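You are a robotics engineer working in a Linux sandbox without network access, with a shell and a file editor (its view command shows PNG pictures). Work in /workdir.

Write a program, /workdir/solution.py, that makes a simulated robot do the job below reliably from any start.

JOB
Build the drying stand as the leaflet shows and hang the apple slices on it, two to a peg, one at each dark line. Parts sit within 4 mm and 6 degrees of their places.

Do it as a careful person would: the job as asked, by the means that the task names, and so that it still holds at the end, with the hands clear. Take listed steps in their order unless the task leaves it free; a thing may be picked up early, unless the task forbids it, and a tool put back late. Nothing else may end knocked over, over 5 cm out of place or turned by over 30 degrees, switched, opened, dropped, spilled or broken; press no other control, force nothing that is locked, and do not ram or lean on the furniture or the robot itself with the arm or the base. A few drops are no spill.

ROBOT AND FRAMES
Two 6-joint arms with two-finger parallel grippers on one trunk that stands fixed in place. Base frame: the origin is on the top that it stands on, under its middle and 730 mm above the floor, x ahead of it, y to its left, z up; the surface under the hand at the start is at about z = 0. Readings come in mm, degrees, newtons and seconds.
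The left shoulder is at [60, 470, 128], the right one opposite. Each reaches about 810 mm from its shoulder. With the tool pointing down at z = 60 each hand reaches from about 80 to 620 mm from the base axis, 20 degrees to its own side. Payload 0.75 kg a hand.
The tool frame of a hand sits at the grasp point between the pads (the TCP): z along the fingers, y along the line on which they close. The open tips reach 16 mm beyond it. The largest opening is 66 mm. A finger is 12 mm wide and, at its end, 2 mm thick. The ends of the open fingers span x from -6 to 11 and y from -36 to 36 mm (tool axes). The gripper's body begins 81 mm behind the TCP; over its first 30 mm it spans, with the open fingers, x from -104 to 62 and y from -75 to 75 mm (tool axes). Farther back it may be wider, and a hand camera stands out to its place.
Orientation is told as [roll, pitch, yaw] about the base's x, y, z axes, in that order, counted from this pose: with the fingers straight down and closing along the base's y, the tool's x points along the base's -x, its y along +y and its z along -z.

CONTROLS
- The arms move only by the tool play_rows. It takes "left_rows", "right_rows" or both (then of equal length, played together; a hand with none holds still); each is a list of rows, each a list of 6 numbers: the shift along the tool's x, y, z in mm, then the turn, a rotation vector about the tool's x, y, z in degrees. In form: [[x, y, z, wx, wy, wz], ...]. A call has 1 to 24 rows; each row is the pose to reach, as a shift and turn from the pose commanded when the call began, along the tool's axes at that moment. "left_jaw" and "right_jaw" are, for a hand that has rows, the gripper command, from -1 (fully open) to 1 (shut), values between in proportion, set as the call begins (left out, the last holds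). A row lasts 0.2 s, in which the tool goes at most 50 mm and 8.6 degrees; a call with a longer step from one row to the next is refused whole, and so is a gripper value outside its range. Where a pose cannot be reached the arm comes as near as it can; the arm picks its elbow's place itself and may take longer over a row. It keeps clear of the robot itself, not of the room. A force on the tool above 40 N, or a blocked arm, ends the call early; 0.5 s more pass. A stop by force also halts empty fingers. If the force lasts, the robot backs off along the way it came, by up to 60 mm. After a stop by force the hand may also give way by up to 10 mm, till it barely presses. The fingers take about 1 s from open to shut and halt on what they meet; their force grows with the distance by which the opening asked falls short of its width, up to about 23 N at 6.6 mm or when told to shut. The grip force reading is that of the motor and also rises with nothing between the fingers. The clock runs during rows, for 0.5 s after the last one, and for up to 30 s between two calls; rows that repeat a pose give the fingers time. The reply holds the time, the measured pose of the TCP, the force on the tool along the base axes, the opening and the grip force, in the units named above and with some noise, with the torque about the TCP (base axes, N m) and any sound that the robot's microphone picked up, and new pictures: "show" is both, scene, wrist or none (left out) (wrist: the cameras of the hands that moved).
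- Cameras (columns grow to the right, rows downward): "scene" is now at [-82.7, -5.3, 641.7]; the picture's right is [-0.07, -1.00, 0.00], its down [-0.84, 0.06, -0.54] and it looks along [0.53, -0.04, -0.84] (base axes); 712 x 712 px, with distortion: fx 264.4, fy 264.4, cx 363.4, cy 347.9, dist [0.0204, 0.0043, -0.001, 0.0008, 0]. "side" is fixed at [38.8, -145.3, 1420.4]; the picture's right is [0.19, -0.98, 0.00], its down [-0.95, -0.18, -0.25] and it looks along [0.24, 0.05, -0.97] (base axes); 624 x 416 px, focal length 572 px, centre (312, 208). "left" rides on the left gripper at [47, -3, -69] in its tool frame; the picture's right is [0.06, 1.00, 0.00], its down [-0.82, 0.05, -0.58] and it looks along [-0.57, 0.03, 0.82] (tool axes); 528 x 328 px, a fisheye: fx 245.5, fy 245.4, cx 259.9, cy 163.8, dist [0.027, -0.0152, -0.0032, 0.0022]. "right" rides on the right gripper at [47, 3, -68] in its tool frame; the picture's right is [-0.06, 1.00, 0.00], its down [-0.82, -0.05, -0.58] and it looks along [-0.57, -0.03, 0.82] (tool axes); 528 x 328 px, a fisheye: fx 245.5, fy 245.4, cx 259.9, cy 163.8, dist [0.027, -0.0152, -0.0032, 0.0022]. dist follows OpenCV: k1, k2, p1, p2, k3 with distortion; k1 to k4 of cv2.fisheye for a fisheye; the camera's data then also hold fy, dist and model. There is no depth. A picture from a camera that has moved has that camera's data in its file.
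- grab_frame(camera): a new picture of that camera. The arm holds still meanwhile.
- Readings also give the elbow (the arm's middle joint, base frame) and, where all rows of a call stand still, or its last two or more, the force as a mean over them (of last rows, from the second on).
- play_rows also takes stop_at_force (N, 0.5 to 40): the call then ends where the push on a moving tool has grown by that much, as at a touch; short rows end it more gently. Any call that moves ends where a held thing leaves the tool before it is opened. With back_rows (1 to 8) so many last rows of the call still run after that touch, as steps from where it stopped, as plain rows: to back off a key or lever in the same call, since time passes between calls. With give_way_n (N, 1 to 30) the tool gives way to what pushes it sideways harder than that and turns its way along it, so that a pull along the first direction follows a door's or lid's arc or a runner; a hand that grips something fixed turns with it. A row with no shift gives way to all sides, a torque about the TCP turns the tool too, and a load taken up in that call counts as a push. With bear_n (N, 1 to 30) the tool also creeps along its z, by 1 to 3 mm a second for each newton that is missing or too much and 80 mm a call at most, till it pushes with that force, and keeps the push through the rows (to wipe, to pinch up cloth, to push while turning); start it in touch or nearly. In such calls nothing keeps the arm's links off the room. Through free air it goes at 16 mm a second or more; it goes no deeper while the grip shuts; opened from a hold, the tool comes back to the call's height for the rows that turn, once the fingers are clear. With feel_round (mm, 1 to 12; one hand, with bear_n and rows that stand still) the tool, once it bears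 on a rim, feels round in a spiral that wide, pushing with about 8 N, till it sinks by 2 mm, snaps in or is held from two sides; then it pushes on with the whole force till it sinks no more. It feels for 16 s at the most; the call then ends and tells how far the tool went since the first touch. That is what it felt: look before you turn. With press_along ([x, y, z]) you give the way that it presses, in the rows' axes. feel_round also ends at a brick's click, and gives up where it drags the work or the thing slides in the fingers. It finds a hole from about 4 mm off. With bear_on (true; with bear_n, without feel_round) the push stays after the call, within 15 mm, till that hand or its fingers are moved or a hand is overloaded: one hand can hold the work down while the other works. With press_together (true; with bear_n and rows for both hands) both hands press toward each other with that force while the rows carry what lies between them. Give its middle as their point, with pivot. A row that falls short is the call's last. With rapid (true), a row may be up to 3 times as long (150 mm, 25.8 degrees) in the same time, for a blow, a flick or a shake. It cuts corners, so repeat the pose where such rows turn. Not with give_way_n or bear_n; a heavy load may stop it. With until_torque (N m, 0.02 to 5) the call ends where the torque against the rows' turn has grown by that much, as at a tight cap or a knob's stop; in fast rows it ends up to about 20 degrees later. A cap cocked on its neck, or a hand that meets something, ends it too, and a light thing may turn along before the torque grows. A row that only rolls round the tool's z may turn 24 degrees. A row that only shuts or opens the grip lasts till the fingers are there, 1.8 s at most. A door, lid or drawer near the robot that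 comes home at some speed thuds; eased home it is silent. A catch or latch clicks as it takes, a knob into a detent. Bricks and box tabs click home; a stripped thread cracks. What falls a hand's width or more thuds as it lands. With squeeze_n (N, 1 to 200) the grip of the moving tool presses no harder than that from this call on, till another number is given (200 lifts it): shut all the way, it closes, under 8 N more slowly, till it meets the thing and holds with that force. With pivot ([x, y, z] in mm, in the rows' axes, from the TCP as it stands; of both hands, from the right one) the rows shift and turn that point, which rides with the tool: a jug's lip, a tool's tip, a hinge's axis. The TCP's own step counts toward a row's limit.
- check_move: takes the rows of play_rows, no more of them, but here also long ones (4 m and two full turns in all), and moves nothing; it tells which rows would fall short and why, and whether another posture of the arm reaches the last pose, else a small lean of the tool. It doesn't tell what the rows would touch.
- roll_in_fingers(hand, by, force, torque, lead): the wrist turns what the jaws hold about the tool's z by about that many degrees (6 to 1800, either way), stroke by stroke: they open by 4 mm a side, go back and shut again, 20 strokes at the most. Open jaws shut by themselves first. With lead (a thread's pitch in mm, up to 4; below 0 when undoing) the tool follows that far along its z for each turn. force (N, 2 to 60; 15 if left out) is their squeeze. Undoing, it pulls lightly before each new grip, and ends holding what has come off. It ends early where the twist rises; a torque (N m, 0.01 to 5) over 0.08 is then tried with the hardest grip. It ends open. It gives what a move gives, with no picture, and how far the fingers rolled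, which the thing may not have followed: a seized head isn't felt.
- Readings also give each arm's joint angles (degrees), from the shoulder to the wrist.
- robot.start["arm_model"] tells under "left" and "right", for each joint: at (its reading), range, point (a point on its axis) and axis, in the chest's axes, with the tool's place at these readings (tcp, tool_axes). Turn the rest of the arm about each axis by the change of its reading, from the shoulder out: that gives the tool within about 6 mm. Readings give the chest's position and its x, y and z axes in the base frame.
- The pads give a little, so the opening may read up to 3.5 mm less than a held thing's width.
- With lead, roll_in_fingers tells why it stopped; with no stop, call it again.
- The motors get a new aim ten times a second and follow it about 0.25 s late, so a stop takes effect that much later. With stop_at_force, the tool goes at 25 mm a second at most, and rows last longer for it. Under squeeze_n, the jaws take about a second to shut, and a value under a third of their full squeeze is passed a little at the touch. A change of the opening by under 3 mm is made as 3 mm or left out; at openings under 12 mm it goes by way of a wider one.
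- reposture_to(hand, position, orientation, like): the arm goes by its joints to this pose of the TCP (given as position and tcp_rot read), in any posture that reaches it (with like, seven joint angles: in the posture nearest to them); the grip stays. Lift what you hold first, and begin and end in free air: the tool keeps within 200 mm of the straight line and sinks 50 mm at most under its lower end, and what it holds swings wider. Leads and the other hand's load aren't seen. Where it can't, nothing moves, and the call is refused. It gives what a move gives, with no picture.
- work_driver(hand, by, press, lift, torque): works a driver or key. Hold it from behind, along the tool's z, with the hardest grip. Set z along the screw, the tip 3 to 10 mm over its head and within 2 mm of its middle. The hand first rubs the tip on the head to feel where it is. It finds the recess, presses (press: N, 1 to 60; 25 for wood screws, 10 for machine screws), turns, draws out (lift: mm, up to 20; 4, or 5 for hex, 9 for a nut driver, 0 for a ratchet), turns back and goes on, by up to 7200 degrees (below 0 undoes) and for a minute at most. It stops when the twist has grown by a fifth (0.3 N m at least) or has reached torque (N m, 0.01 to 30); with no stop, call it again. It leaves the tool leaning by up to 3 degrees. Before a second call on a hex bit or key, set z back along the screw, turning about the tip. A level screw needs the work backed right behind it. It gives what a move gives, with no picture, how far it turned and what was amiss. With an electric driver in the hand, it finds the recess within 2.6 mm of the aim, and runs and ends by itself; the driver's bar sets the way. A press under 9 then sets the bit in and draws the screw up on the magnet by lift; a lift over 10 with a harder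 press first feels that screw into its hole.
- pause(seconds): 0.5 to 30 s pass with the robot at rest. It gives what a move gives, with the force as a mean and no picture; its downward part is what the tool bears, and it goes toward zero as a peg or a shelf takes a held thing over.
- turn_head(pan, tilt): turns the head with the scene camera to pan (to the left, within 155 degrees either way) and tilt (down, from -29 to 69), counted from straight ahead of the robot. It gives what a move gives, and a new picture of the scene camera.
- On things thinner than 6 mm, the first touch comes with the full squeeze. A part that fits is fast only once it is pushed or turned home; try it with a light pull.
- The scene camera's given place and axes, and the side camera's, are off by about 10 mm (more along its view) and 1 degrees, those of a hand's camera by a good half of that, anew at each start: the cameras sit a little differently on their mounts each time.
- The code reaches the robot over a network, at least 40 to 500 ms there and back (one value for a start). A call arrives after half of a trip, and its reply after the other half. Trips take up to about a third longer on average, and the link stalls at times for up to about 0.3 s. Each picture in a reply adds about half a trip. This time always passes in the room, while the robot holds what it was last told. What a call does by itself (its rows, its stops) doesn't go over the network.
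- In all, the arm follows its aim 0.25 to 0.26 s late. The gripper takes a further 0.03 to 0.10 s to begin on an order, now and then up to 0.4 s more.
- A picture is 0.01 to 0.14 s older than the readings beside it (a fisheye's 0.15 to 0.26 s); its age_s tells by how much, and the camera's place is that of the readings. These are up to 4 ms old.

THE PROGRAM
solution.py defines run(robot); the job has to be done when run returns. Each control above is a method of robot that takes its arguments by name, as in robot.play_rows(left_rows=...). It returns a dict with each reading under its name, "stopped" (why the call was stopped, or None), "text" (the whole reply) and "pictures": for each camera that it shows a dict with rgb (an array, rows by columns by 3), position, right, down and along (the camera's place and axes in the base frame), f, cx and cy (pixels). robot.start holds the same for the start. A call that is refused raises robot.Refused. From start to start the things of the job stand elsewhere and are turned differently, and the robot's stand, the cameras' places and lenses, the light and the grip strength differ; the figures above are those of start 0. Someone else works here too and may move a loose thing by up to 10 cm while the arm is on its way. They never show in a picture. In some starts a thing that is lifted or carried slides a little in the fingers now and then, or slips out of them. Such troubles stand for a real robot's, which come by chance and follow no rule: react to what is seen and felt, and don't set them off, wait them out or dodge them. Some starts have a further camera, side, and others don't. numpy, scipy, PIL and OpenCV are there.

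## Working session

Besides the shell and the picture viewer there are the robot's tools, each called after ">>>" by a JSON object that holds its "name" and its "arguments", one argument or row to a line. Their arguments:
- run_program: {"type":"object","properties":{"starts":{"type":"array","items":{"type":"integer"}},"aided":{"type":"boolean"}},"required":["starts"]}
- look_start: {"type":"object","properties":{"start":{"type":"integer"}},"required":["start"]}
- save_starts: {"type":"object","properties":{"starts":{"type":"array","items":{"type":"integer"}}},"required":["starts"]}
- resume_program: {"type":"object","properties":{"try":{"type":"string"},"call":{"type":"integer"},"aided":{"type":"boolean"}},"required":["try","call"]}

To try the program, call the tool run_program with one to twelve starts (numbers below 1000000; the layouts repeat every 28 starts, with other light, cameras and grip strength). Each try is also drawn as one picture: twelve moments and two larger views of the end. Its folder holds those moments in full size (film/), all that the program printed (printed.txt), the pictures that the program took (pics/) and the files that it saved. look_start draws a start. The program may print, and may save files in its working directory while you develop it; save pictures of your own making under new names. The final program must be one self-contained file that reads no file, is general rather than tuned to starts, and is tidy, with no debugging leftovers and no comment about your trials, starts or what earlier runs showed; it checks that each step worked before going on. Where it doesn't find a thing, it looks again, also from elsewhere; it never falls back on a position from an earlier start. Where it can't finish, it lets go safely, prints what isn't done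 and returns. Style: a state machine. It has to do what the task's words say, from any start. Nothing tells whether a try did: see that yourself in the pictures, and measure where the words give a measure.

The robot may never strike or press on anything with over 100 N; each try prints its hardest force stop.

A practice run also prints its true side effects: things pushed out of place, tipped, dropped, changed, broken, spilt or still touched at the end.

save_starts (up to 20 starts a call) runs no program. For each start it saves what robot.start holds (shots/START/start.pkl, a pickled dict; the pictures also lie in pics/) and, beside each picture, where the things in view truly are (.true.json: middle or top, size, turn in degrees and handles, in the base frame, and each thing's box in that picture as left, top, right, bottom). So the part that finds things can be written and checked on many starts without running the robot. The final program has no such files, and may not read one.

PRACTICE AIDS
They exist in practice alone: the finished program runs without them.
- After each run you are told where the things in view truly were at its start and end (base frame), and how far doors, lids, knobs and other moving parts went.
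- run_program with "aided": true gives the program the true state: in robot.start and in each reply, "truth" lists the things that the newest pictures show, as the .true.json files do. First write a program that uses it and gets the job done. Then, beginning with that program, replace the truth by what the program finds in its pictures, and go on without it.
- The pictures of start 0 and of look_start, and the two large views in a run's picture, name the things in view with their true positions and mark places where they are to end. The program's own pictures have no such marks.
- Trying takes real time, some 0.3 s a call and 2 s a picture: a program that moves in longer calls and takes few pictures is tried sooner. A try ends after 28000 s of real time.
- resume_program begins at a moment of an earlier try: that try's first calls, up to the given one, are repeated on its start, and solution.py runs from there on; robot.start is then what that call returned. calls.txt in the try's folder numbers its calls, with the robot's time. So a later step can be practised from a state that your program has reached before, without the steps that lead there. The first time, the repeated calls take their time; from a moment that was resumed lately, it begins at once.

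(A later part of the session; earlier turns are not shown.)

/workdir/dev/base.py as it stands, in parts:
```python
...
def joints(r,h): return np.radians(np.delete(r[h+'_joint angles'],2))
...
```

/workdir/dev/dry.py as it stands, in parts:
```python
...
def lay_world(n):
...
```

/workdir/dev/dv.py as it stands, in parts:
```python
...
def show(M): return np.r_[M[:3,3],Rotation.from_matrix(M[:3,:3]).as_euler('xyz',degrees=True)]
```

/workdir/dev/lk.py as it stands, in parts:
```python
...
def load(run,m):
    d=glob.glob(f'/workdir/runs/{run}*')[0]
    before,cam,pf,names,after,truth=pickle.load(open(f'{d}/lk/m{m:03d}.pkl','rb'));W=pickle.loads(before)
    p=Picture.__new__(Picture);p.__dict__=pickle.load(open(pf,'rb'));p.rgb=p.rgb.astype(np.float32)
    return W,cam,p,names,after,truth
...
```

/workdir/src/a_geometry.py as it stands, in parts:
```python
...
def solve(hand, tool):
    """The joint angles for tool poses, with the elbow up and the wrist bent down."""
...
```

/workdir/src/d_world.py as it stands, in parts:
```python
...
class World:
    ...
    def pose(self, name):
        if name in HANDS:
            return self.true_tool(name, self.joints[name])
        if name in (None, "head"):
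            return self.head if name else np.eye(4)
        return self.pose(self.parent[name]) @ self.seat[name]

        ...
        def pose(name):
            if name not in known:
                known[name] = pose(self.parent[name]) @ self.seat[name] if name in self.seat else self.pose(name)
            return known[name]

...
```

```bash
cd /workdir; cat src/h_grips.py dev/hook.py dev/sm.py dev/ck.py dev/lk.py dev/dry.py dev/dv.py dev/lay.py
```

```text
from g_arms import *

# ---------------------------------------------------------------- places, grips and the choice between them

HANG = CORE_RADIUS - PEG_RADIUS
UP, FRONT = np.array([0, 0, 1.0]), np.array([0, -1.0, 0])
HALF_TURNS = turn(Z, np.array([0, np.pi]))
ROLLS = turn(Y, np.arange(0, 360, 15) * DEG)
SYMMETRIES = {"foot": HALF_TURNS[:1], "mast": HALF_TURNS, "bar": np.r_[HALF_TURNS, HALF_TURNS @ turn(X, np.pi)],
              "peg": ROLLS, "slice": np.r_[ROLLS, ROLLS @ HALF_TURNS[1]]}

# A part goes to its seat on the place named "on"; it meets that part "depth" before, coming from the side "out".
Place = collections.namedtuple("Place", "kind step on seat out depth")
PLACES = {"socket": Place("mast", 0, "ground", shift(0, SOCKET_Y, BOARD_TOP), UP, SOCKET_TOP - BOARD_TOP),
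          "fork": Place("bar", 1, "socket", shift(z=FORK_FLOOR + 15), UP, MAST_HEIGHT - FORK_FLOOR)}
for hole, hole_x in enumerate(HOLES, 1):
    PLACES[f"hole {hole}"] = Place("peg", 2, "fork", shift(hole_x, -12), FRONT, TENON)
    for step_number, row, line in zip((3, 4), ("inner", "outer"), DARK_LINES):
        PLACES[f"{row} line of peg {hole}"] = Place("slice", step_number, f"hole {hole}", shift(0, -line, -HANG), FRONT,
                                                    PEG_LENGTH - line + SLICE_HALF)

# The tool's pose on a part, the part's width there, the opening to come with, and whether it leaves the joint free.
Grip = collections.namedtuple("Grip", "pose width opening cost fits")


def make_grip(point, side, lean, short, width, opening, cost, fits=True):
    """From above, turned by side and leant about the closing line; the TCP stays short of the point."""
    pose = shift(*point) @ turn(Z, side * DEG) @ TOOL_DOWN @ turn(Y, lean * DEG) @ shift(z=-short)
    return Grip(pose, width, opening, cost, fits)


GRIPS = {
    "mast": [make_grip((0, 0, 124), 0, lean, 8, 36, 62, cost)
             for lean, cost in ((-30, 2), (-15, 0.5), (0, 0), (10, 1), (75, 3), (90, 3))]
    + [make_grip((0, 0, height), side, lean, 8, width, 62, 3, lean > 70)
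       for height in (70, 95) for side, width in ((0, 36), (90, 24)) for lean in (-90, -60, 45, 60, 75, 90)],
    "bar": [make_grip((x, 0, 2), 0, lean, 8, 24, 52, abs(lean) / 30 + (x < 0) * 2)
            for x in (30, -30) for lean in (-45, -30, -15, 0, 15, 30, 45)],
    "peg": [make_grip((0, y, 0), side, lean, short, 11, 28, abs(lean - 35) / 15 + 3 * (side > 0) + short / 4, y > -50)
            for y in (-34, -74) for side in (-90, 90) for lean in (-60, -45, -30, -15, 0, 15, 30, 45, 60) for short in (6, 12)],
    "slice": [make_grip((0, 0, 21), 0, lean, 9, 8, 24, abs(lean) / 15) for lean in (-30, 0, 30)]
    + [make_grip((0, 0, 21), 0, 0, 0, 20, 30, 5, False)._replace(
        pose=shift(z=21.2) @ turn(X, np.pi / 2) @ shift(z=-13))]}

Plan = collections.namedtuple("Plan", "cost hand grip copy")
PASSING = 8
STAND_OFF = 20


def rate(space, tools, needs):
    """The cost of each row of tool poses, whose columns need these clearances; infinite where it can't be done."""
    joints = solve(space.hand, tools)
    room = leeway(joints).min(1)
    costs = np.where(room > 0, (np.maximum(25 - room, 0) / 8) ** 2 + (tools[:, 0, Z, Z] + 1), np.inf)
    for column, need in enumerate(needs):
        alive = np.isfinite(costs)
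        spare = space.clearance(joints[alive, column]) - need
        costs[alive] += np.where(spare > 0, (np.maximum(4 - spare, 0) / 3) ** 2, np.inf)
    return costs


def rate_grips(world, hand, name, grips, pose, beside):
    """The costs, by grip and symmetric copy, of holding a part at a pose, backing off it, and moving it by beside."""
    copies = SYMMETRIES[kind_of(name)]
    costs = np.full((len(grips), len(copies)), np.inf)
    for opening in {grip.opening for grip in grips}:
        chosen = [i for i, grip in enumerate(grips) if grip.opening == opening]
        tools = (pose @ copies @ np.array([grips[i].pose for i in chosen])[:, None]).reshape(-1, 4, 4)
        tools = np.stack([tools, tools @ shift(z=-25), tools @ shift(z=-60), shift(*beside) @ tools], 1)
        space = Space(world, hand, opening, world.family(name), other_arm=False)
        costs[chosen] = rate(space, tools, (0.5, 1, 3, 1)).reshape(len(chosen), -1)
    return costs


def rate_places(world, hand, name, grips, place, base):
    beside = (base @ place.seat)[:3, :3] @ place.out * (place.depth + STAND_OFF)
    return (rate_grips(world, hand, name, grips, base @ place.seat, beside)
            + np.array([0 if grip.fits else np.inf for grip in grips])[:, None])


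def crowding(kind, giver):
    """The costs, by a taker's grip and its symmetric copy, of its nearness to a giver that holds the part so."""
    distances = []
    for grip in GRIPS[kind]:
        balls = gripper_balls(grip.opening)
        tools = inverse(giver.pose) @ SYMMETRIES[kind] @ grip.pose
        distances.append((gripper_shape(giver.opening).distance(carry(tools, balls[:, :3])) - balls[:, 3]).min(-1))
    distances = np.array(distances)
    return np.where(distances > 14, (np.maximum(35 - distances, 0) / 10) ** 2, np.inf)


@functools.lru_cache(None)
def pair_costs(kind):
    return np.array([crowding(kind, grip).min(1) for grip in GRIPS[kind]])


def put_costs(world, hand, name, place, base):
    grips = GRIPS[place.kind]
    return rate_places(world, hand, name, grips, place, base).min(1) + [grip.cost for grip in grips]


def plan_picking(world, name, place, base):
    """The best way to pick a part for a place, where it goes with that hand or by way of the other."""
    grips, plans = GRIPS[place.kind], []
    puts = {hand: put_costs(world, hand, name, place, base) for hand in HANDS}
    for hand in HANDS:
        takes = rate_grips(world, hand, name, grips, world.pose(name), 45 * UP)
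        passing = PASSING + (puts[OTHER[hand]] + pair_costs(place.kind)).min(1) + [grip.cost / 2 for grip in grips]
        costs = takes + np.minimum(puts[hand], passing)[:, None]
        best, copy = np.unravel_index(costs.argmin(), costs.shape)
        plans.append(Plan(costs.min(), hand, grips[best], copy))
    return min(plans, key=lambda plan: plan.cost)


def plan_putting(world, hand, name, grip, place, base):
    """The best way on for a part that a hand holds: with that hand, or with another grip of the other."""
    own = rate_places(world, hand, name, [grip], place, base)[0]
    passing = PASSING + put_costs(world, OTHER[hand], name, place, base) + crowding(place.kind, grip).min(1)
    return min(Plan(own.min(), hand, grip, own.argmin()),
               Plan(passing.min(), OTHER[hand], GRIPS[place.kind][passing.argmin()], None), key=lambda plan: plan.cost)


ATTITUDES = np.array([turn(Z, way * DEG) @ turn(Y, tilt * DEG) @ turn(Z, (roll - way) * DEG) @ TOOL_DOWN
                      for tilt in (0, 20, 40, 60) for way in range(0, 360, 30 if tilt else 360) for roll in range(0, 360, 30)])
SIGHT = np.array([-np.sin(20 * DEG), 0, np.cos(20 * DEG)])


def plan_view(world, hand, point, distance, side):
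    """A tool pose whose camera sees a point from that far, and as nearly as may be from that side."""
    sights = ATTITUDES[:, :3, :3] @ SIGHT
    tools = frame(position=point - distance * sights) @ ATTITUDES @ shift(*-world.seat[hand + " camera"][:3, 3])
    space = Space(world, hand, world.opening[hand])
    costs = (rate(space, tools[:, None], (TRAVEL_MARGIN + 8,)) + 20 * (1 + sights @ unit(np.array(side, float)))
             + np.linalg.norm((solve(hand, tools) - world.joints[hand]) * JOINT_LEVERS, axis=1) / 300)
    for best in np.argsort(costs)[:40]:
        eye = shift(*(distance * sights[best] - point))
        depth, _ = cast([(shape, eye @ pose) for shape, pose in space.bodies], sights[best][None])
        if np.isfinite(costs[best]) and depth[0] > distance - 50:
            return tools[best]
    return None


def plan_meeting(world, giver, name, held, grip):
    """Where two hands best meet with a part: the giver's tool pose and the taker's symmetric copy of its grip."""
    taker, kind = OTHER[giver], kind_of(name)
    holds = world.seat[name] @ SYMMETRIES[kind] @ grip.pose
    crowded = crowding(kind, held)[[other is grip for other in GRIPS[kind]]][0]
    spots = shift(*np.array(list(itertools.product((260, 340), (-60, 60), (250, 310)))).T)
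    gives = (spots[:, None] @ ATTITUDES).reshape(-1, 4, 4)
    costs = rate(Space(world, giver, world.opening[giver], other_arm=False), gives[:, None], (30,))
    chosen = np.argsort(costs)[:300]
    gives, costs = gives[chosen], costs[chosen, None] + crowded
    takes = (gives[:, None] @ holds)[np.isfinite(costs)]
    costs[np.isfinite(costs)] += rate(Space(world, taker, grip.opening, [name], other_arm=False),
                                      np.stack([takes, takes @ shift(z=-60)], 1), (25, 25))
    best, copy = np.unravel_index(costs.argmin(), costs.shape)
    return (gives[best], copy) if np.isfinite(costs[best, copy]) else None
"""development wrapper: checkpoints, look dumps, terse log"""
import sys,os,glob,pickle,time,traceback
sys.path[:0]=['/workdir/src','/workdir/dev','/workdir']
import numpy as np, i_job as J
from dv import overlay,show
import cv2
class Rec:
    def __init__(s,r): s.r=r;s.start=r.start;s.Refused=r.Refused;s.n=0;s.log=[];s.clock=r.start['clock'];s.truth=None
    def __getattr__(s,name):
        f=getattr(s.r,name)
        def g(**k):
            r=f(**k);s.n+=1;s.clock=r.get('clock',s.clock)
            if r.get('truth'): s.truth=r['truth']
            s.log.append((s.n,name,k,{a:b for a,b in r.items() if a not in('pictures','arm_model')}));return r
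        return g
F=None
def P(*a): print(*a,file=F);F.flush()
def run(robot,stop=None,dump=True,tweak=None):
    global F
    F=open('log.txt','w');rec=Rec(robot);job=None;os.makedirs('ck',exist_ok=True);os.makedirs('lk',exist_ok=True)
    if robot.start['clock']>0.05:
        for f in sorted(glob.glob('/workdir/runs/*/ck/*.pkl'),key=os.path.getmtime,reverse=True):
            if abs(float(f.split('_')[-1][:-4])-robot.start['clock'])<0.06:
                rec.n,job=pickle.load(open(f,'rb'))
                if np.allclose(job.body.reply['right_position'],robot.start.get('right_position',job.body.reply['right_position']),atol=1): break
                job=None
        if job is None: print('no checkpoint',robot.start['clock']);return
        job.body.robot=rec;P('resumed',f)
    else: job=J.Job(rec)
    m0=J.World.match;cnt=[0]
    def match(W,cam,pic,names,*a,**k):
        before=pickle.dumps(W) if dump else None;t=time.time()
        sup=m0(W,cam,pic,names,*a,**k);cnt[0]+=1
        P('   m%d c%d %s'%(cnt[0],rec.n,cam[0]),' '.join('%s:%.2f'%(n.replace('slice','s').replace('peg','p'),v) for n,v in sup.items()))
        if dump and not a:
            if not hasattr(pic,'file'):
                pic.file=os.path.abspath('lk/p%03d.pkl'%cnt[0]);d=dict(pic.__dict__,blurred={},rgb=pic.rgb.astype(np.uint8));pickle.dump(d,open(pic.file,'wb'))
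            pickle.dump((before,cam,pic.file,names,{k:v for k,v in zip('p s e'.split(),W.state()[:3])},rec.truth),open('lk/m%03d.pkl'%cnt[0],'wb'))
        return sup
    J.World.match=match;J.print=P
    l0=J.Drive.learn
    def learn(d,b,a,mv):
        e=J.untwist(J.inverse(J.forward(d.hand,d.aim))@J.forward(d.hand,a))
        P('      c%d %s moved %.1f miss %.2f mm %.2f deg'%(rec.n,d.hand[0],J.gap(J.forward(d.hand,b),J.forward(d.hand,a))[0],np.linalg.norm(e[:3]),np.linalg.norm(e[3:])/J.DEG),((a-d.aim)/J.DEG).round(2),d.way.astype(int));l0(d,b,a,mv)
    J.Drive.learn=learn
    if tweak: tweak(job)
    t0=time.time()
    try:
        while job.state!=J.State.DONE:
            job.body.robot=None;job.body.reply={k:v for k,v in job.body.reply.items() if k!='pictures' or job.state==J.State.PREPARE}
            pickle.dump((rec.n,job),open('ck/%04d_%s_%.1f.pkl'%(rec.n,job.state.name,rec.clock),'wb'));job.body.robot=rec
            P('== c%d t%.0f real%.0f %s %s %s %s'%(rec.n,rec.clock,time.time()-t0,job.state.name,job.part,job.goal,job.hand))
            if stop and stop(job): break
            job.step()
    except Exception: P(traceback.format_exc());print(traceback.format_exc()[-400:])
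    pickle.dump(rec.log,open('calls.pkl','wb'))
    print('end',job.state.name,len(job.filled)-1,'calls',rec.n,'real %.0f'%(time.time()-t0))
"""terse summary of a run's log"""
import sys,glob,re
for d in sorted(sum((glob.glob(f'/workdir/runs/{a}*') for a in sys.argv[1:]),[])):
    print('#',d.split('/')[-1]);line='';lastm=''
    for l in open(d+'/log.txt'):
        l=l.rstrip()
        if l.startswith('=='):
            w=l.split();st=w[4]
            if st=='PICK': print(line);line=f'{w[1]} {w[5]}>'+''.join(x[0] if not x.isdigit() else x for x in w[6:-1] if x not in('line','of','peg'))+' '
            elif st=='DECIDE': line+=w[-1][0].upper()
            elif st in('HAND_OVER','LINE_UP','PUSH','RECOVER','SURVEY','SEEK','SHIFT','INSPECT','GIVE_UP'): line+={'HAND_OVER':'>','LINE_UP':' l','PUSH':'p'}.get(st,' '+st)
        elif re.match(r' +m\d+ ',l): lastm=l.strip()
        elif re.match(r' +c\d+ |push',l): pass
        elif l.startswith('     ['):
            v=[float(x) for x in l[l.index('[')+1:l.index(']')].split()];line+='%.0f,'%(v[2] if 'mast' in line or 'bar' in line else -v[1])
        elif l.startswith('seated'): line+=' '+re.sub(r' +',' ',l[7:])
        else: line+='\n   !! '+l[:150]+(' <'+lastm[:110]+'>' if 'should be' in l else '')+'\n   '
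    print(line)
from dv import *
import glob,i_job as J
from i_job import *
def ck(run,tag):
    f=sorted(glob.glob(f'/workdir/runs/{run}*/ck/*{tag}*'))[0];return pickle.load(open(f,'rb'))[1]
def who(sp,q):
    out=[];B=sp.bodies
    for b in B:
        sp.bodies=[b];out.append(round(float(sp.clearance(q[None])[0]),1))
    sp.bodies=B;return out
"""python lk.py RUN scale cols [crop=x0,y0,x1,y1] m1 m2r(raw) m3n(rematch) ..."""
from dv import *
import i_job,glob
def load(run,m):
    d=glob.glob(f'/workdir/runs/{run}*')[0]
    before,cam,pf,names,after,truth=pickle.load(open(f'{d}/lk/m{m:03d}.pkl','rb'));W=pickle.loads(before)
    p=Picture.__new__(Picture);p.__dict__=pickle.load(open(pf,'rb'));p.rgb=p.rgb.astype(np.float32)
    return W,cam,p,names,after,truth
if __name__=='__main__':
    run,sc,cols=sys.argv[1],float(sys.argv[2]),int(sys.argv[3]);ims=[];crop=None;lab=[]
    for a in sys.argv[4:]:
        if a.startswith('crop='): crop=[int(int(v)*sc) for v in a[5:].split(',')];continue
        W,cam,p,names,after,truth=load(run,int(a.rstrip('rnb')))
        if a[-1]=='n': print(a,{k:round(v,2) for k,v in W.match(cam,p,names).items()})
        elif a[-1]!='b': W.parent,W.seat,W.error=after['p'],after['s'],after['e']
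        if a[-1]=='r': p.hidden[:]=0
        im=overlay(W,cam,p,[] if a[-1]=='r' else [n for n in W.things() if n!='leaflet'],sc)
        ims.append(im[crop[1]:crop[3],crop[0]:crop[2]] if crop else im);lab.append(a)
    mont(ims,'/workdir/v/a.png',cols,1,labels=lab)
from dv import *
from h_grips import *
from lay import layout
import os
def lay_world(n):
    f=f'/workdir/dev/cache{n}.pkl'
    if not os.path.exists(f):
        D=layout(n);s=pickle.load(open(f'/workdir/shots/{n}/start.pkl','rb'));p=Picture(s['pictures']['scene']);S=Search(p,p.pose);o=S.table_outline();S.keep_to(o)
        P={k:at(*D[v][0]['centre'][:2],D[v][0]['yaw'],15*(k=='bar')) for k,v in dict(foot='drying stand foot',mast='forked mast',bar='cross bar').items()}
        P['leaflet']=S.leaflet()
        for k in('foot','leaflet','mast','bar'): S.blank(SHAPES[kind_of(k)],P[k])
        for k,v,c in(('rest','peg rest','drying peg'),('rack','slice rack','cored apple slice')):
            if v in D: P[k]=at(*D[v][0]['centre'][:2],D[v][0]['yaw'])
            else:
                M=S.find(SHAPES[k],np.eye(4))[0][1];y=D[c][0]['yaw'] if c in D else None
                C=np.array([t['centre'] for t in D.get(c,[])]);P[k]=M
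                a=min((show(M)[5]+q for q in((0,180,-180) if k=='rest' else range(-270,360,90))),key=lambda a:abs(a+90));P[k]=at(*M[:2,3],a)
        pickle.dump((P,np.sort(o[:,0])[2:].mean()),open(f,'wb'))
    P,wall=pickle.load(open(f,'rb'));W=World();W.wall=wall;C=spread(1,1)
    for k,M in P.items(): W.put(k,None,M,C)
    for i,x in enumerate(REST_SLOTS): W.put(f'peg{i}','rest',shift(x,55,27.4),C)
    for i,(x,y) in enumerate(RACK_SLOTS): W.put(f'slice{i}','rack',shift(x,y,38),C)
    for h in HANDS: W.read_joints(h,solve(h,shift(300,SHOULDER[h][1],320)@TOOL_DOWN));W.opening[h]=66
    return W
if __name__=='__main__':
  for n in map(int,sys.argv[1:]) if sys.argv[1:] else range(28):
    W=lay_world(n);filled={'ground':'foot'};out=[];t=time.time()
    for st in range(5):
        todo=sorted([k for k,p in PLACES.items() if p.step==st],key=lambda k:-np.linalg.norm((W.pose(filled[PLACES[k].on])@PLACES[k].seat)[:3,3]-SHOULDER['right']))
        for k in todo:
            p=PLACES[k];names=[m for m in W.things() if kind_of(m)==p.kind and m not in filled.values()]
            names.sort(key=lambda m:np.linalg.norm(W.pose(m)[:3,3]-SHOULDER['right']))
            m=names[0];pl=plan_picking(W,m,p,W.pose(filled[p.on]))
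            out.append('%s%s%.0f'%(pl.hand[0].upper(),'',pl.cost));W.put(m,filled[p.on],p.seat,spread(1,1));filled[k]=m
        out.append('|')
    print('%2d'%n,show(W.pose('foot'))[[0,1,5]].round(),'%.0f'%W.wall,*out,'%.0fs'%(time.time()-t))
import sys,pickle,time;sys.path[:0]=['/workdir/src','/workdir']
from d_world import *
from mont import mont
np.set_printoptions(precision=2,suppress=True,linewidth=200)
def overlay(W,cam,pic,names,sc=1.5):
    im=(255*(pic.rgb[...,::-1]/255.)**.75).astype(np.uint8);im[pic.hidden>0]=im[pic.hidden>0]//2+np.array([50,0,50],np.uint8)
    im=cv2.resize(im,None,fx=sc,fy=sc,interpolation=cv2.INTER_CUBIC)
    if names:
        e=Edges(pic,W.bodies(cam,names),len(names))
        if len(e.body):
          off,st=e.measure(2)
          for p,o,s,c in zip(e.pixels,off,st,e.contrast):
            cv2.circle(im,tuple(((p+.5)*sc*16-8).astype(int)),int(8+sc*3),(0,255,0) if abs(o)<1.2 and s>10 else (0,0,255) if c>.1 else (255,128,0),-1,cv2.LINE_AA,4)
    return im
def tool(r,h): return frame(Rotation.from_euler('xyz',r[h+'_tcp_rot'],degrees=True).as_matrix(),r[h+'_position'])@TOOL_DOWN
def at(x,y,yaw,z=0): return shift(x,y,z)@turn(Z,yaw*DEG)
def show(M): return np.r_[M[:3,3],Rotation.from_matrix(M[:3,:3]).as_euler('xyz',degrees=True)]
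import json,glob,numpy as np
def layout(n):
    D={}
    for f in sorted(glob.glob(f'/workdir/shots/{n}/pics/*.true.json')):
        for t in json.load(open(f))['things']:
            L=D.setdefault(t['name'],[])
            if all(np.linalg.norm(np.subtract(t['centre'],u['centre']))>3 for u in L): L.append(t)
    return D
if __name__=='__main__':
  for n in range(28):
    D=layout(n);f=D['drying stand foot'][0];a=np.radians(f['yaw']);R=np.array([[np.cos(a),-np.sin(a)],[np.sin(a),np.cos(a)]])
    far=[np.linalg.norm(f['centre'][:2]+R@[x,-80]-[60,-470]) for x in(-125,-45,45,125)];far2=[np.linalg.norm(f['centre'][:2]+R@[x,30]-[60,-470]) for x in(-125,125)]
    s=lambda k:' '.join('%4d,%4d,%4d'%(*t['centre'][:2],t['yaw']) for t in D.get(k,[])[:1]).ljust(14)
    print('%2d'%n,'F',s('drying stand foot'),'M',s('forked mast'),'B',s('cross bar'),'rest',s('peg rest'),'rack',s([k for k in D if 'rack' in k or 'slice r' in k or 'holder' in k][0]) if any('rack' in k for k in D) else '', 'L',*[s(k) for k in D if 'leaf' in k or 'instr' in k],np.round(far),np.round(far2))
  print(D.keys())
```

View /workdir/start0/pics/000_scene.png

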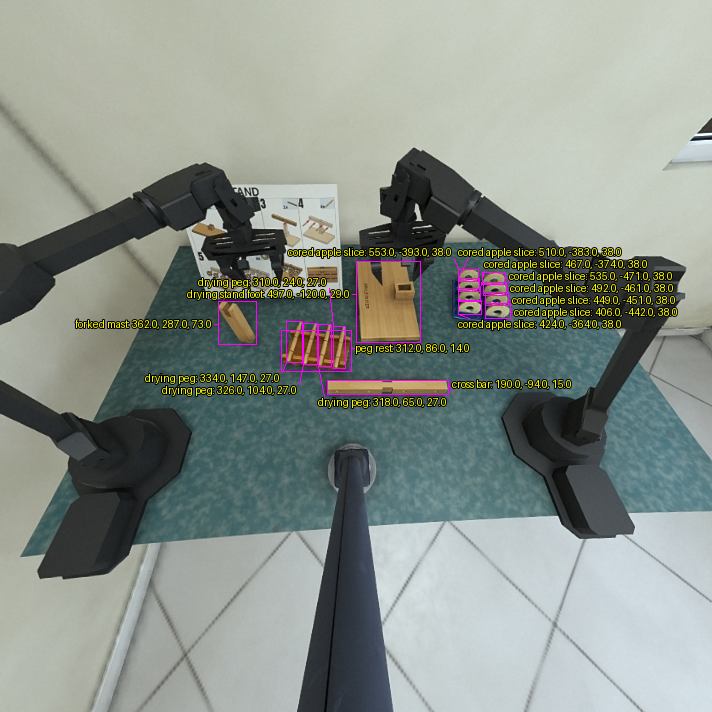

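```bash
cd /workdir/dev; time python dry.py; cd ..; python dev/sm.py 019; ls runs/019_start12
```

```text
 0 [ 497. -120.  180.] 801 L15 | R1 | R10 R3 R3 L4 | Rinf R0 R0 R0 | R8 R0 R0 R0 | 13s
 1 [ 461. -122.  -97.] 808 R2 | R1 | L3 L3 L16 L17 | R0 R0 R0 R0 | R0 R0 R0 R0 | 2s
 2 [ 476. -133. -176.] 687 R1 | R1 | R7 R4 R5 L5 | Rinf R0 R0 R0 | Rinf R0 R0 R0 | 2s
 3 [ 479. -190.    3.] 720 R1 | R1 | R4 R9 L15 L15 | R1 R0 R0 R0 | R0 R0 R0 R0 | 2s
 4 [ 467. -132.   -2.] 722 L14 | R1 | R3 R3 R3 R5 | R0 R0 R0 R0 | R0 R0 R0 R0 | 2s
 5 [ 413. -188. -179.] 765 R1 | R0 | R8 R9 L5 L4 | R0 R0 R0 R0 | R0 R0 R0 R0 | 2s
 6 [ 444. -126.  -84.] 857 R2 | R1 | L3 L3 L16 L16 | R0 R0 R0 R0 | R0 R0 R0 R0 | 2s
 7 [ 392. -165.  166.] 758 L15 | R0 | R3 R3 L3 L3 | R0 R0 R0 R0 | R0 R0 R0 R0 | 2s
 8 [ 533. -207. -167.] 797 R1 | R1 | R7 R8 L16 L16 | R1 R0 R0 R0 | R0 R0 R0 R0 | 2s
 9 [ 455. -136.  -95.] 856 R3 | R1 | L3 L4 L16 L16 | R0 R0 R0 R0 | R0 R0 R0 R0 | 2s
10 [441. -90. -94.] 834 R5 | R2 | L3 L3 L11 L16 | R0 R0 R0 R0 | R0 R0 R0 R0 | 2s
11 [ 423. -174.  179.] 670 R2 | R0 | R5 R3 R4 L4 | Rinf R0 R0 R0 | Rinf R0 R0 R0 | 2s
12 [ 315. -176.  -88.] 690 R0 | R0 | L3 L3 R4 L15 | R2 R0 R0 R0 | R0 R0 R0 R0 | 2s
13 [ 353. -129.   86.] 773 L5 | R4 | L4 L6 L16 L16 | R0 R0 R0 R0 | R0 R0 R0 R0 | 2s
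14 [ 397. -158.  104.] 759 R7 | R0 | L3 L6 L15 L15 | R0 R0 R0 R0 | R0 R0 R0 R0 | 2s
15 [ 552. -181. -173.] 842 R1 | R1 | R7 R7 L17 L11 | Rinf R0 R0 R0 | R4 R0 R0 R0 | 1s
16 [342. -53.   0.] 628 L3 | L1 | R13 L8 L6 L8 | R0 R0 R0 R0 | R0 R1 R0 R0 | 2s
17 [ 363. -134.  -96.] 754 L6 | R0 | L2 L3 L9 L15 | R0 R0 R0 R0 | R0 R0 R0 R0 | 2s
18 [ 460. -133.  -90.] 831 R2 | R1 | L3 L4 R11 L16 | R0 R0 R0 R0 | R0 R0 R0 R0 | 2s
19 [ 528. -124.   -2.] 756 L17 | R3 | R3 R3 R5 R7 | R2 R0 R0 R0 | R0 R0 R0 R0 | 2s
20 [ 392. -114.   96.] 809 R0 | R0 | L3 L5 L16 L16 | R0 R0 R0 R0 | R0 R0 R0 R0 | 2s
21 [ 441. -151.  -87.] 822 R1 | R1 | L3 L4 R12 L15 | R0 R0 R0 R0 | R0 R0 R0 R0 | 2s
22 [ 434. -222.    8.] 732 R14 | R0 | R4 R6 R12 L15 | R1 R0 R0 R0 | R0 R0 R0 R0 | 2s
23 [ 403. -136.   87.] 746 R0 | R2 | L4 L9 L15 L15 | R0 R0 R0 R0 | R0 R0 R0 R0 | 2s
24 [ 429. -169.  174.] 674 R1 | R0 | R13 R5 L4 L4 | Rinf R0 R0 R0 | Rinf R0 R0 R0 | 2s
25 [ 568. -225. -171.] 852 R1 | R2 | R8 R6 R11 L15 | R3 R0 R0 R0 | R3 R0 R0 R0 | 2s
26 [ 558. -209. -163.] 836 R1 | R3 | R5 R6 R11 L15 | R1 R0 R0 R0 | R1 R0 R0 R0 | 1s
27 [307. -44. -90.] 705 L2 | R1 | L3 L3 L3 L5 | R1 R0 R0 R0 | R0 R0 R0 R0 | 2s
# 019_start1
 SURVEY
c22 mast>s R lp30,21,p6,p-1, [-0. -0.1 -1.2 0.1 -0.1 0.3]
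c56 bar>f R lp19,p7,p2,2,p3,3, [-0. 0. 0.3 0.1 0. 0.4]
c95 peg3>h1 L lp14,12,p0, [ 0.1 -0.3 0. 1.4 -0. 0.9]
c128 peg2>h2 L lp20,4,p4,
   !! the left arm can't reach there
    RECOVER
   !! the left arm was stopped: stopped in row 13 (left hand): the force on the tool passed its limit at 40 N (the readings are from after the stop); the co
    RECOVER SURVEYL
   !! the bar is not where it should be <m144 c169 l p2:0.56>
    RECOVER SURVEYL
   !! the bar is not where it should be <m157 c178 l p2:0.00>
    RECOVER SURVEY
   !! no hand can bring the peg1 to the hole 4
    GIVE_UP
   !! Not done: inner line of peg 1, outer line of peg 1, hole 2, inner line of peg 2, outer line of peg 2, hole 3, inner line of peg 3, outer line of peg 3
   
# 019_start12
 SURVEY
c24 mast>s 
   !! the right arm was stopped: stopped in row 9 (right hand): the held thing left the tool; the commanded pose is now the measured one
    RECOVER SURVEY
c45 mast>s R lp23,p10,p-2, [-0. 0.1 -0.8 0.1 0.2 0.3]
c78 bar>f R lp19,p7,p2,3,p3,3, [ 0.4 -0.3 0.4 0.4 0.4 0.3]
c120 peg3>h1 L lp20,11,p0, [ 0. -0.3 0. 1.3 -0. 1.3]
c158 peg2>h2 L lp20,6,p0, [ 0.2 -0.4 0.2 1.8 -0. 0.7]
c189 peg1>h3 R lp20,9,p0, [-0.2 -0.4 0. 1.5 -0. -2.2]
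c227 peg0>h4 R lp22,12,p0, [-0.2 -0.4 0. 1. -0. -1.8]
c264 slice4>i1 R lp7, [ 0.3 -0.2 -0.2 0. -0. -1.3]
c295 slice0>i2 R lp7,
   !! the slice0 is not where it should be <m220 c323 r foot:0.85 mast:0.83 bar:0.98 p2:0.98 s0:0.28 p3:0.68 s4:0.85>
    RECOVER SURVEY
c329 slice5>i2 R lp8,
   !! the slice5 is not where it should be <m249 c356 r foot:0.79 bar:0.96 p0:0.93 p1:0.97 p2:0.04 s0:0.00 s5:0.22 s4:0.68>
    RECOVER SURVEY
c362 slice1>i2 R lp7,
   !! the slice1 is not where it should be <m271 c391 r foot:0.80 mast:0.88 bar:0.90 p2:0.96 s0:0.00 s1:0.53 s5:0.80 p3:0.72 s4:0.78>
    RECOVER SURVEY
c397 slice6>i2 R lp6, [-0.3 1. 0. 0.2 0. -0.8]
c428 slice2>i3 R lp9,
   !! the slice2 is not where it should be <m311 c459 r foot:0.90 mast:0.95 bar:0.91 p0:0.98 p1:0.76 s2:0.00 p2:0.93 s0:0.63 s1:0.89 s5:0.01 s6:0.55>
    GIVE_UP
   !! Not done: outer line of peg 1, outer line of peg 2, inner line of peg 3, outer line of peg 3, inner line of peg 4, outer line of peg 4
   
# 019_start4
 SURVEY
c23 mast>s L lp24,p18,15,p4,p-1, [ 0.1 -0. -1.1 -0.1 0.2 -0.6]
c61 bar>f R
   !! the mast is not where it should be <m100 c78 r bar:0.96>
    RECOVER SURVEYR
   !! the mast is not where it should be <m107 c87 r bar:0.90>
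    RECOVER SURVEYR
   !! the mast is not where it should be <m114 c96 r bar:0.96>
    RECOVER SURVEYR
   !! the mast is not where it should be <m121 c105 r bar:0.96>
    RECOVER SURVEYR
   !! the mast is not where it should be <m128 c114 r bar:0.94>
    GIVE_UP
   !! Not done: fork, hole 1, inner line of peg 1, outer line of peg 1, hole 2, inner line of peg 2, outer line of peg 2, hole 3, inner line of peg 3, outer
   
calls.pkl
calls.txt
ck
film
film.png
lk
log.txt
pics
printed.txt
solution.py
real	1m3.788s
user	1m3.271s
sys	0m0.606s
```

```bash
cd /workdir/dev; cat > t40.py <<'E'
from ck import *
import glob
for f in sorted(glob.glob('/workdir/runs/019_start1/ck/*'))[18:30]:
    j=pickle.load(open(f,'rb'))[1]
    print(f.split('/')[-1],j.plan.cost if j.plan else None,(j.world.joints['left']/DEG).round(0), (solve('left',j.world.pose('left'))/DEG).round(0))
s=pickle.load(open('/workdir/shots/0/start.pkl','rb'))
print([ (k['range']) for k in s['arm_model']['right']['joints']] if 'joints' in s['arm_model']['right'] else s['arm_model']['right'])
from dry import *
for n in (0,2,11,15,24,25):
    W=lay_world(n);print(n,show(W.pose('foot')).round(),show(W.pose('leaflet')).round(),show(np.linalg.inv(W.pose('foot'))@W.pose('leaflet')).round())
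E
python t40.py
```

```text
0077_PUSH_164.6.pkl 0.1287668698556943 [ -1. -24.  96.  -1. 105.  -1.] [ -0. -22.  95.  -0. 108.   0.]
0079_PUSH_168.1.pkl 0.1287668698556943 [ -1. -24.  96.  -1. 105.  -1.] [ -0. -22.  95.  -0. 108.   0.]
0085_PUSH_185.1.pkl 0.1287668698556943 [ -1. -24.  96.  -1. 105.  -1.] [ -0. -22.  95.  -0. 108.   0.]
0091_RELEASE_201.0.pkl 0.1287668698556943 [ -1. -24.  96.  -1. 105.  -1.] [ -0. -22.  95.  -0. 108.   0.]
0095_CHOOSE_208.2.pkl 0.1287668698556943 [ -1. -24.  96.  -1. 105.  -1.] [ -0. -22.  95.  -0. 108.   0.]
0095_PICK_208.2.pkl 2.6263850155104804 [ -1. -24.  96.  -1. 105.  -1.] [ -0. -22.  95.  -0. 108.   0.]
0109_BRING_251.7.pkl 0.16535926216700703 [-59.  22.  97.  37.  47. 129.] [-58.  22.  96.  37.  49. 130.]
0109_DECIDE_251.7.pkl 2.6263850155104804 [-59.  22.  97.  37.  47. 129.] [-58.  22.  96.  37.  49. 130.]
0111_LINE_UP_256.3.pkl 0.16535926216700703 [-55.  28.  70.  16.  51. 118.] [-55.  28.  69.  17.  53. 119.]
0117_PUSH_263.6.pkl 0.16535926216700703 [-54.  30.  66.  16.  51. 121.] [-54.  31.  65.  17.  53. 122.]
0122_PUSH_275.7.pkl 0.16535926216700703 [-52.  33.  61.  15.  53. 124.] [-52.  34.  60.  15.  55. 125.]
0124_RELEASE_279.4.pkl 0.16535926216700703 [-51.  36.  56.  12.  54. 130.] [-50.  36.  55.  12.  56. 131.]
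{'at': [52.62, 21.1, 0.0, 55.91, 0.1, 104.34, 52.11], 'range': [[-175.0, 175.0], [-104.0, 70.0], [0.0, 0.0], [2.0, 178.0], [-175.0, 175.0], [-105.0, 126.0], [-175.0, 175.0]], 'point': [[60.0, -470.0, -48.0], [60.0, -470.0, 0.0], [60.0, -470.0, 0.0], [159.3, -340.0, 258.5], [277.6, -185.1, 303.4], [336.8, -107.7, 325.9], [335.1, -109.6, 221.2]], 'axis': [[0.0, 0.0, 1.0], [-0.7947, 0.607, 0.0], [0.0, 0.0, 0.0], [-0.7947, 0.607, 0.0], [0.5915, 0.7743, 0.2247], [-0.7949, 0.6067, 0.0017], [-0.0157, -0.0178, -0.9997]], 'slides': [False, False, False, False, False, False, False], 'tcp': [333.7, -111.3, 126.2], 'tool_axes': [[-0.9999, -0.0084, 0.0151], [-0.0087, 0.9998, -0.0177], [-0.0149, -0.0178, -0.9997]]}
0 [ 497. -120.    0.    0.    0.  180.] [641. 233.   0.   0.   0. -92.] [-144. -353.    0.    0.    0.   88.]
2 [ 476. -133.    0.    0.    0. -176.] [549. 242.   0.   0.   0. -96.] [ -99. -369.    0.    0.    0.   80.]
11 [ 423. -174.    0.    0.    0.  179.] [535. 162.   0.   0.   0. -91.] [-107. -337.    0.    0.    0.   90.]
15 [ 552. -181.    0.    0.    0. -173.] [696. 191.   0.   0.   0. -92.] [-188. -352.    0.    0.    0.   81.]
24 [ 429. -169.    0.    0.    0.  174.] [505. 178.   0.   0.   0. -86.] [ -39. -353.    0.    0.    0.  100.]
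25 [ 568. -225.    0.    0.    0. -171.] [689. 225.   0.   0.   0. -97.] [-190. -425.    0.    0.    0.   74.]
```

```bash
cd /workdir/dev; cat > t40.py <<'E'
from ck import *
import glob
for f in sorted(glob.glob('/workdir/runs/019_start1/ck/*'))[30:39]:
    j=pickle.load(open(f,'rb'))[1]
    print(f.split('/')[-1],j.plan.cost if j.plan else None,(j.world.joints['left']/DEG).round(0), (solve('left',j.world.pose('left'))/DEG).round(0))
E
python t40.py
```

```text
0128_CHOOSE_286.1.pkl 0.16535926216700703 [-52.  28.  60.  12.  59. 129.] [-52.  28.  59.  13.  61. 130.]
0128_PICK_286.1.pkl 2.8416682175836216 [-52.  28.  60.  12.  59. 129.] [-52.  28.  59.  13.  61. 130.]
0140_BRING_306.0.pkl 0.44195500374746566 [-54.  18. 102.  36.  44. 132.] [-53.  18. 101.  37.  45. 133.]
0140_DECIDE_306.0.pkl 2.8416682175836216 [-54.  18. 102.  36.  44. 132.] [-53.  18. 101.  37.  45. 133.]
0142_LINE_UP_312.3.pkl 0.44195500374746566 [-56.  35.  61.   4.  41. 123.] [-56.  35.  60.   4.  43. 124.]
0148_PUSH_319.7.pkl 0.44195500374746566 [-55.  38.  56.   3.  43. 124.] [-55.  38.  55.   4.  45. 125.]
0153_PUSH_331.6.pkl 0.44195500374746566 [-54.  42.  49.   2.  46. 127.] [-53.  42.  48.   2.  48. 128.]
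0155_RECOVER_335.8.pkl 0.44195500374746566 [-54.  46.  41.   2.  53. 125.] [-53.  46.  40.   3.  55. 126.]
0159_RECOVER_343.3.pkl 0.44195500374746566 [-44.  34.  54.   2.  65.  97.] [-44.  35.  53.   2.  67.  98.]
```

```bash
cd /workdir; sed -n '/c142 /,/c159 /p' runs/019_start1/log.txt | cut -c1-190 | head -50
```

```text
   m119 c142 l foot:0.95 mast:0.93 bar:1.00 p3:0.98
   m120 c142 l p2:0.93
== c142 t312 real355 LINE_UP peg2 hole 2 left
      c143 l moved 13.8 miss 0.23 mm 0.27 deg [ 0.    0.11 -0.26  0.02  0.25 -0.26] [ 1  1 -1 -1  1  1]
   m121 c144 l foot:0.92 mast:0.93 bar:0.97 p3:1.00
   m122 c144 l p2:0.93
      c145 l moved 2.1 miss 1.21 mm 0.17 deg [-0.14 -0.03  0.03  0.22 -0.1  -0.39] [ 1  1 -1 -1 -1  1]
      c146 l moved 1.3 miss 0.54 mm 0.13 deg [-0.05  0.07 -0.02  0.22 -0.12 -0.19] [ 1  1 -1 -1  1  1]
   m123 c147 l foot:0.94 mast:0.91 bar:0.97 p3:0.97
   m124 c147 l p2:0.95
      c148 l moved 1.1 miss 0.58 mm 0.14 deg [-0.    0.02 -0.05 -0.02 -0.11  0.03] [ 1  1 -1 -1  1  1]
== c148 t320 real364 PUSH peg2 hole 2 left
push [  0.4 -24.7   0.4   0.1  -0.1  -0. ]
   m125 c150 l foot:0.74 mast:0.84 bar:0.94 p3:1.00
   m126 c150 l p2:0.94
     [  1.  -20.5  -0.5   5.9  -1.3   0.3] [-11.3, 12.2, -0.6]
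   m127 c153 l foot:0.89 mast:0.00 bar:0.06 p3:0.00
   m128 c153 l foot:0.93 mast:0.95 bar:0.92 p3:0.00
   m129 c153 l p2:0.94
     [ 0.5 -4.2  0.2  1.9 -1.  -1.9] [-6.2, 9.8, -2.9]
== c153 t332 real384 PUSH peg2 hole 2 left
push [ 0.5 -4.2  0.2  1.9 -1.  -1.9]
   m130 c155 l foot:0.93 mast:0.86 bar:0.94 p3:0.00
   m131 c155 l p2:0.94
     [ 0.1 -3.6  0.1  1.8  0.1  1.8] [-7.4, 10.2, -1.6]
the left arm can't reach there
== c155 t336 real390 RECOVER peg2 hole 2 left
the left arm was stopped: stopped in row 13 (left hand): the force on the tool passed its limit at 40 N (the readings are from after the stop); the commanded pose is now the measured one
== c159 t343 real402 RECOVER peg2 hole 2 left
```

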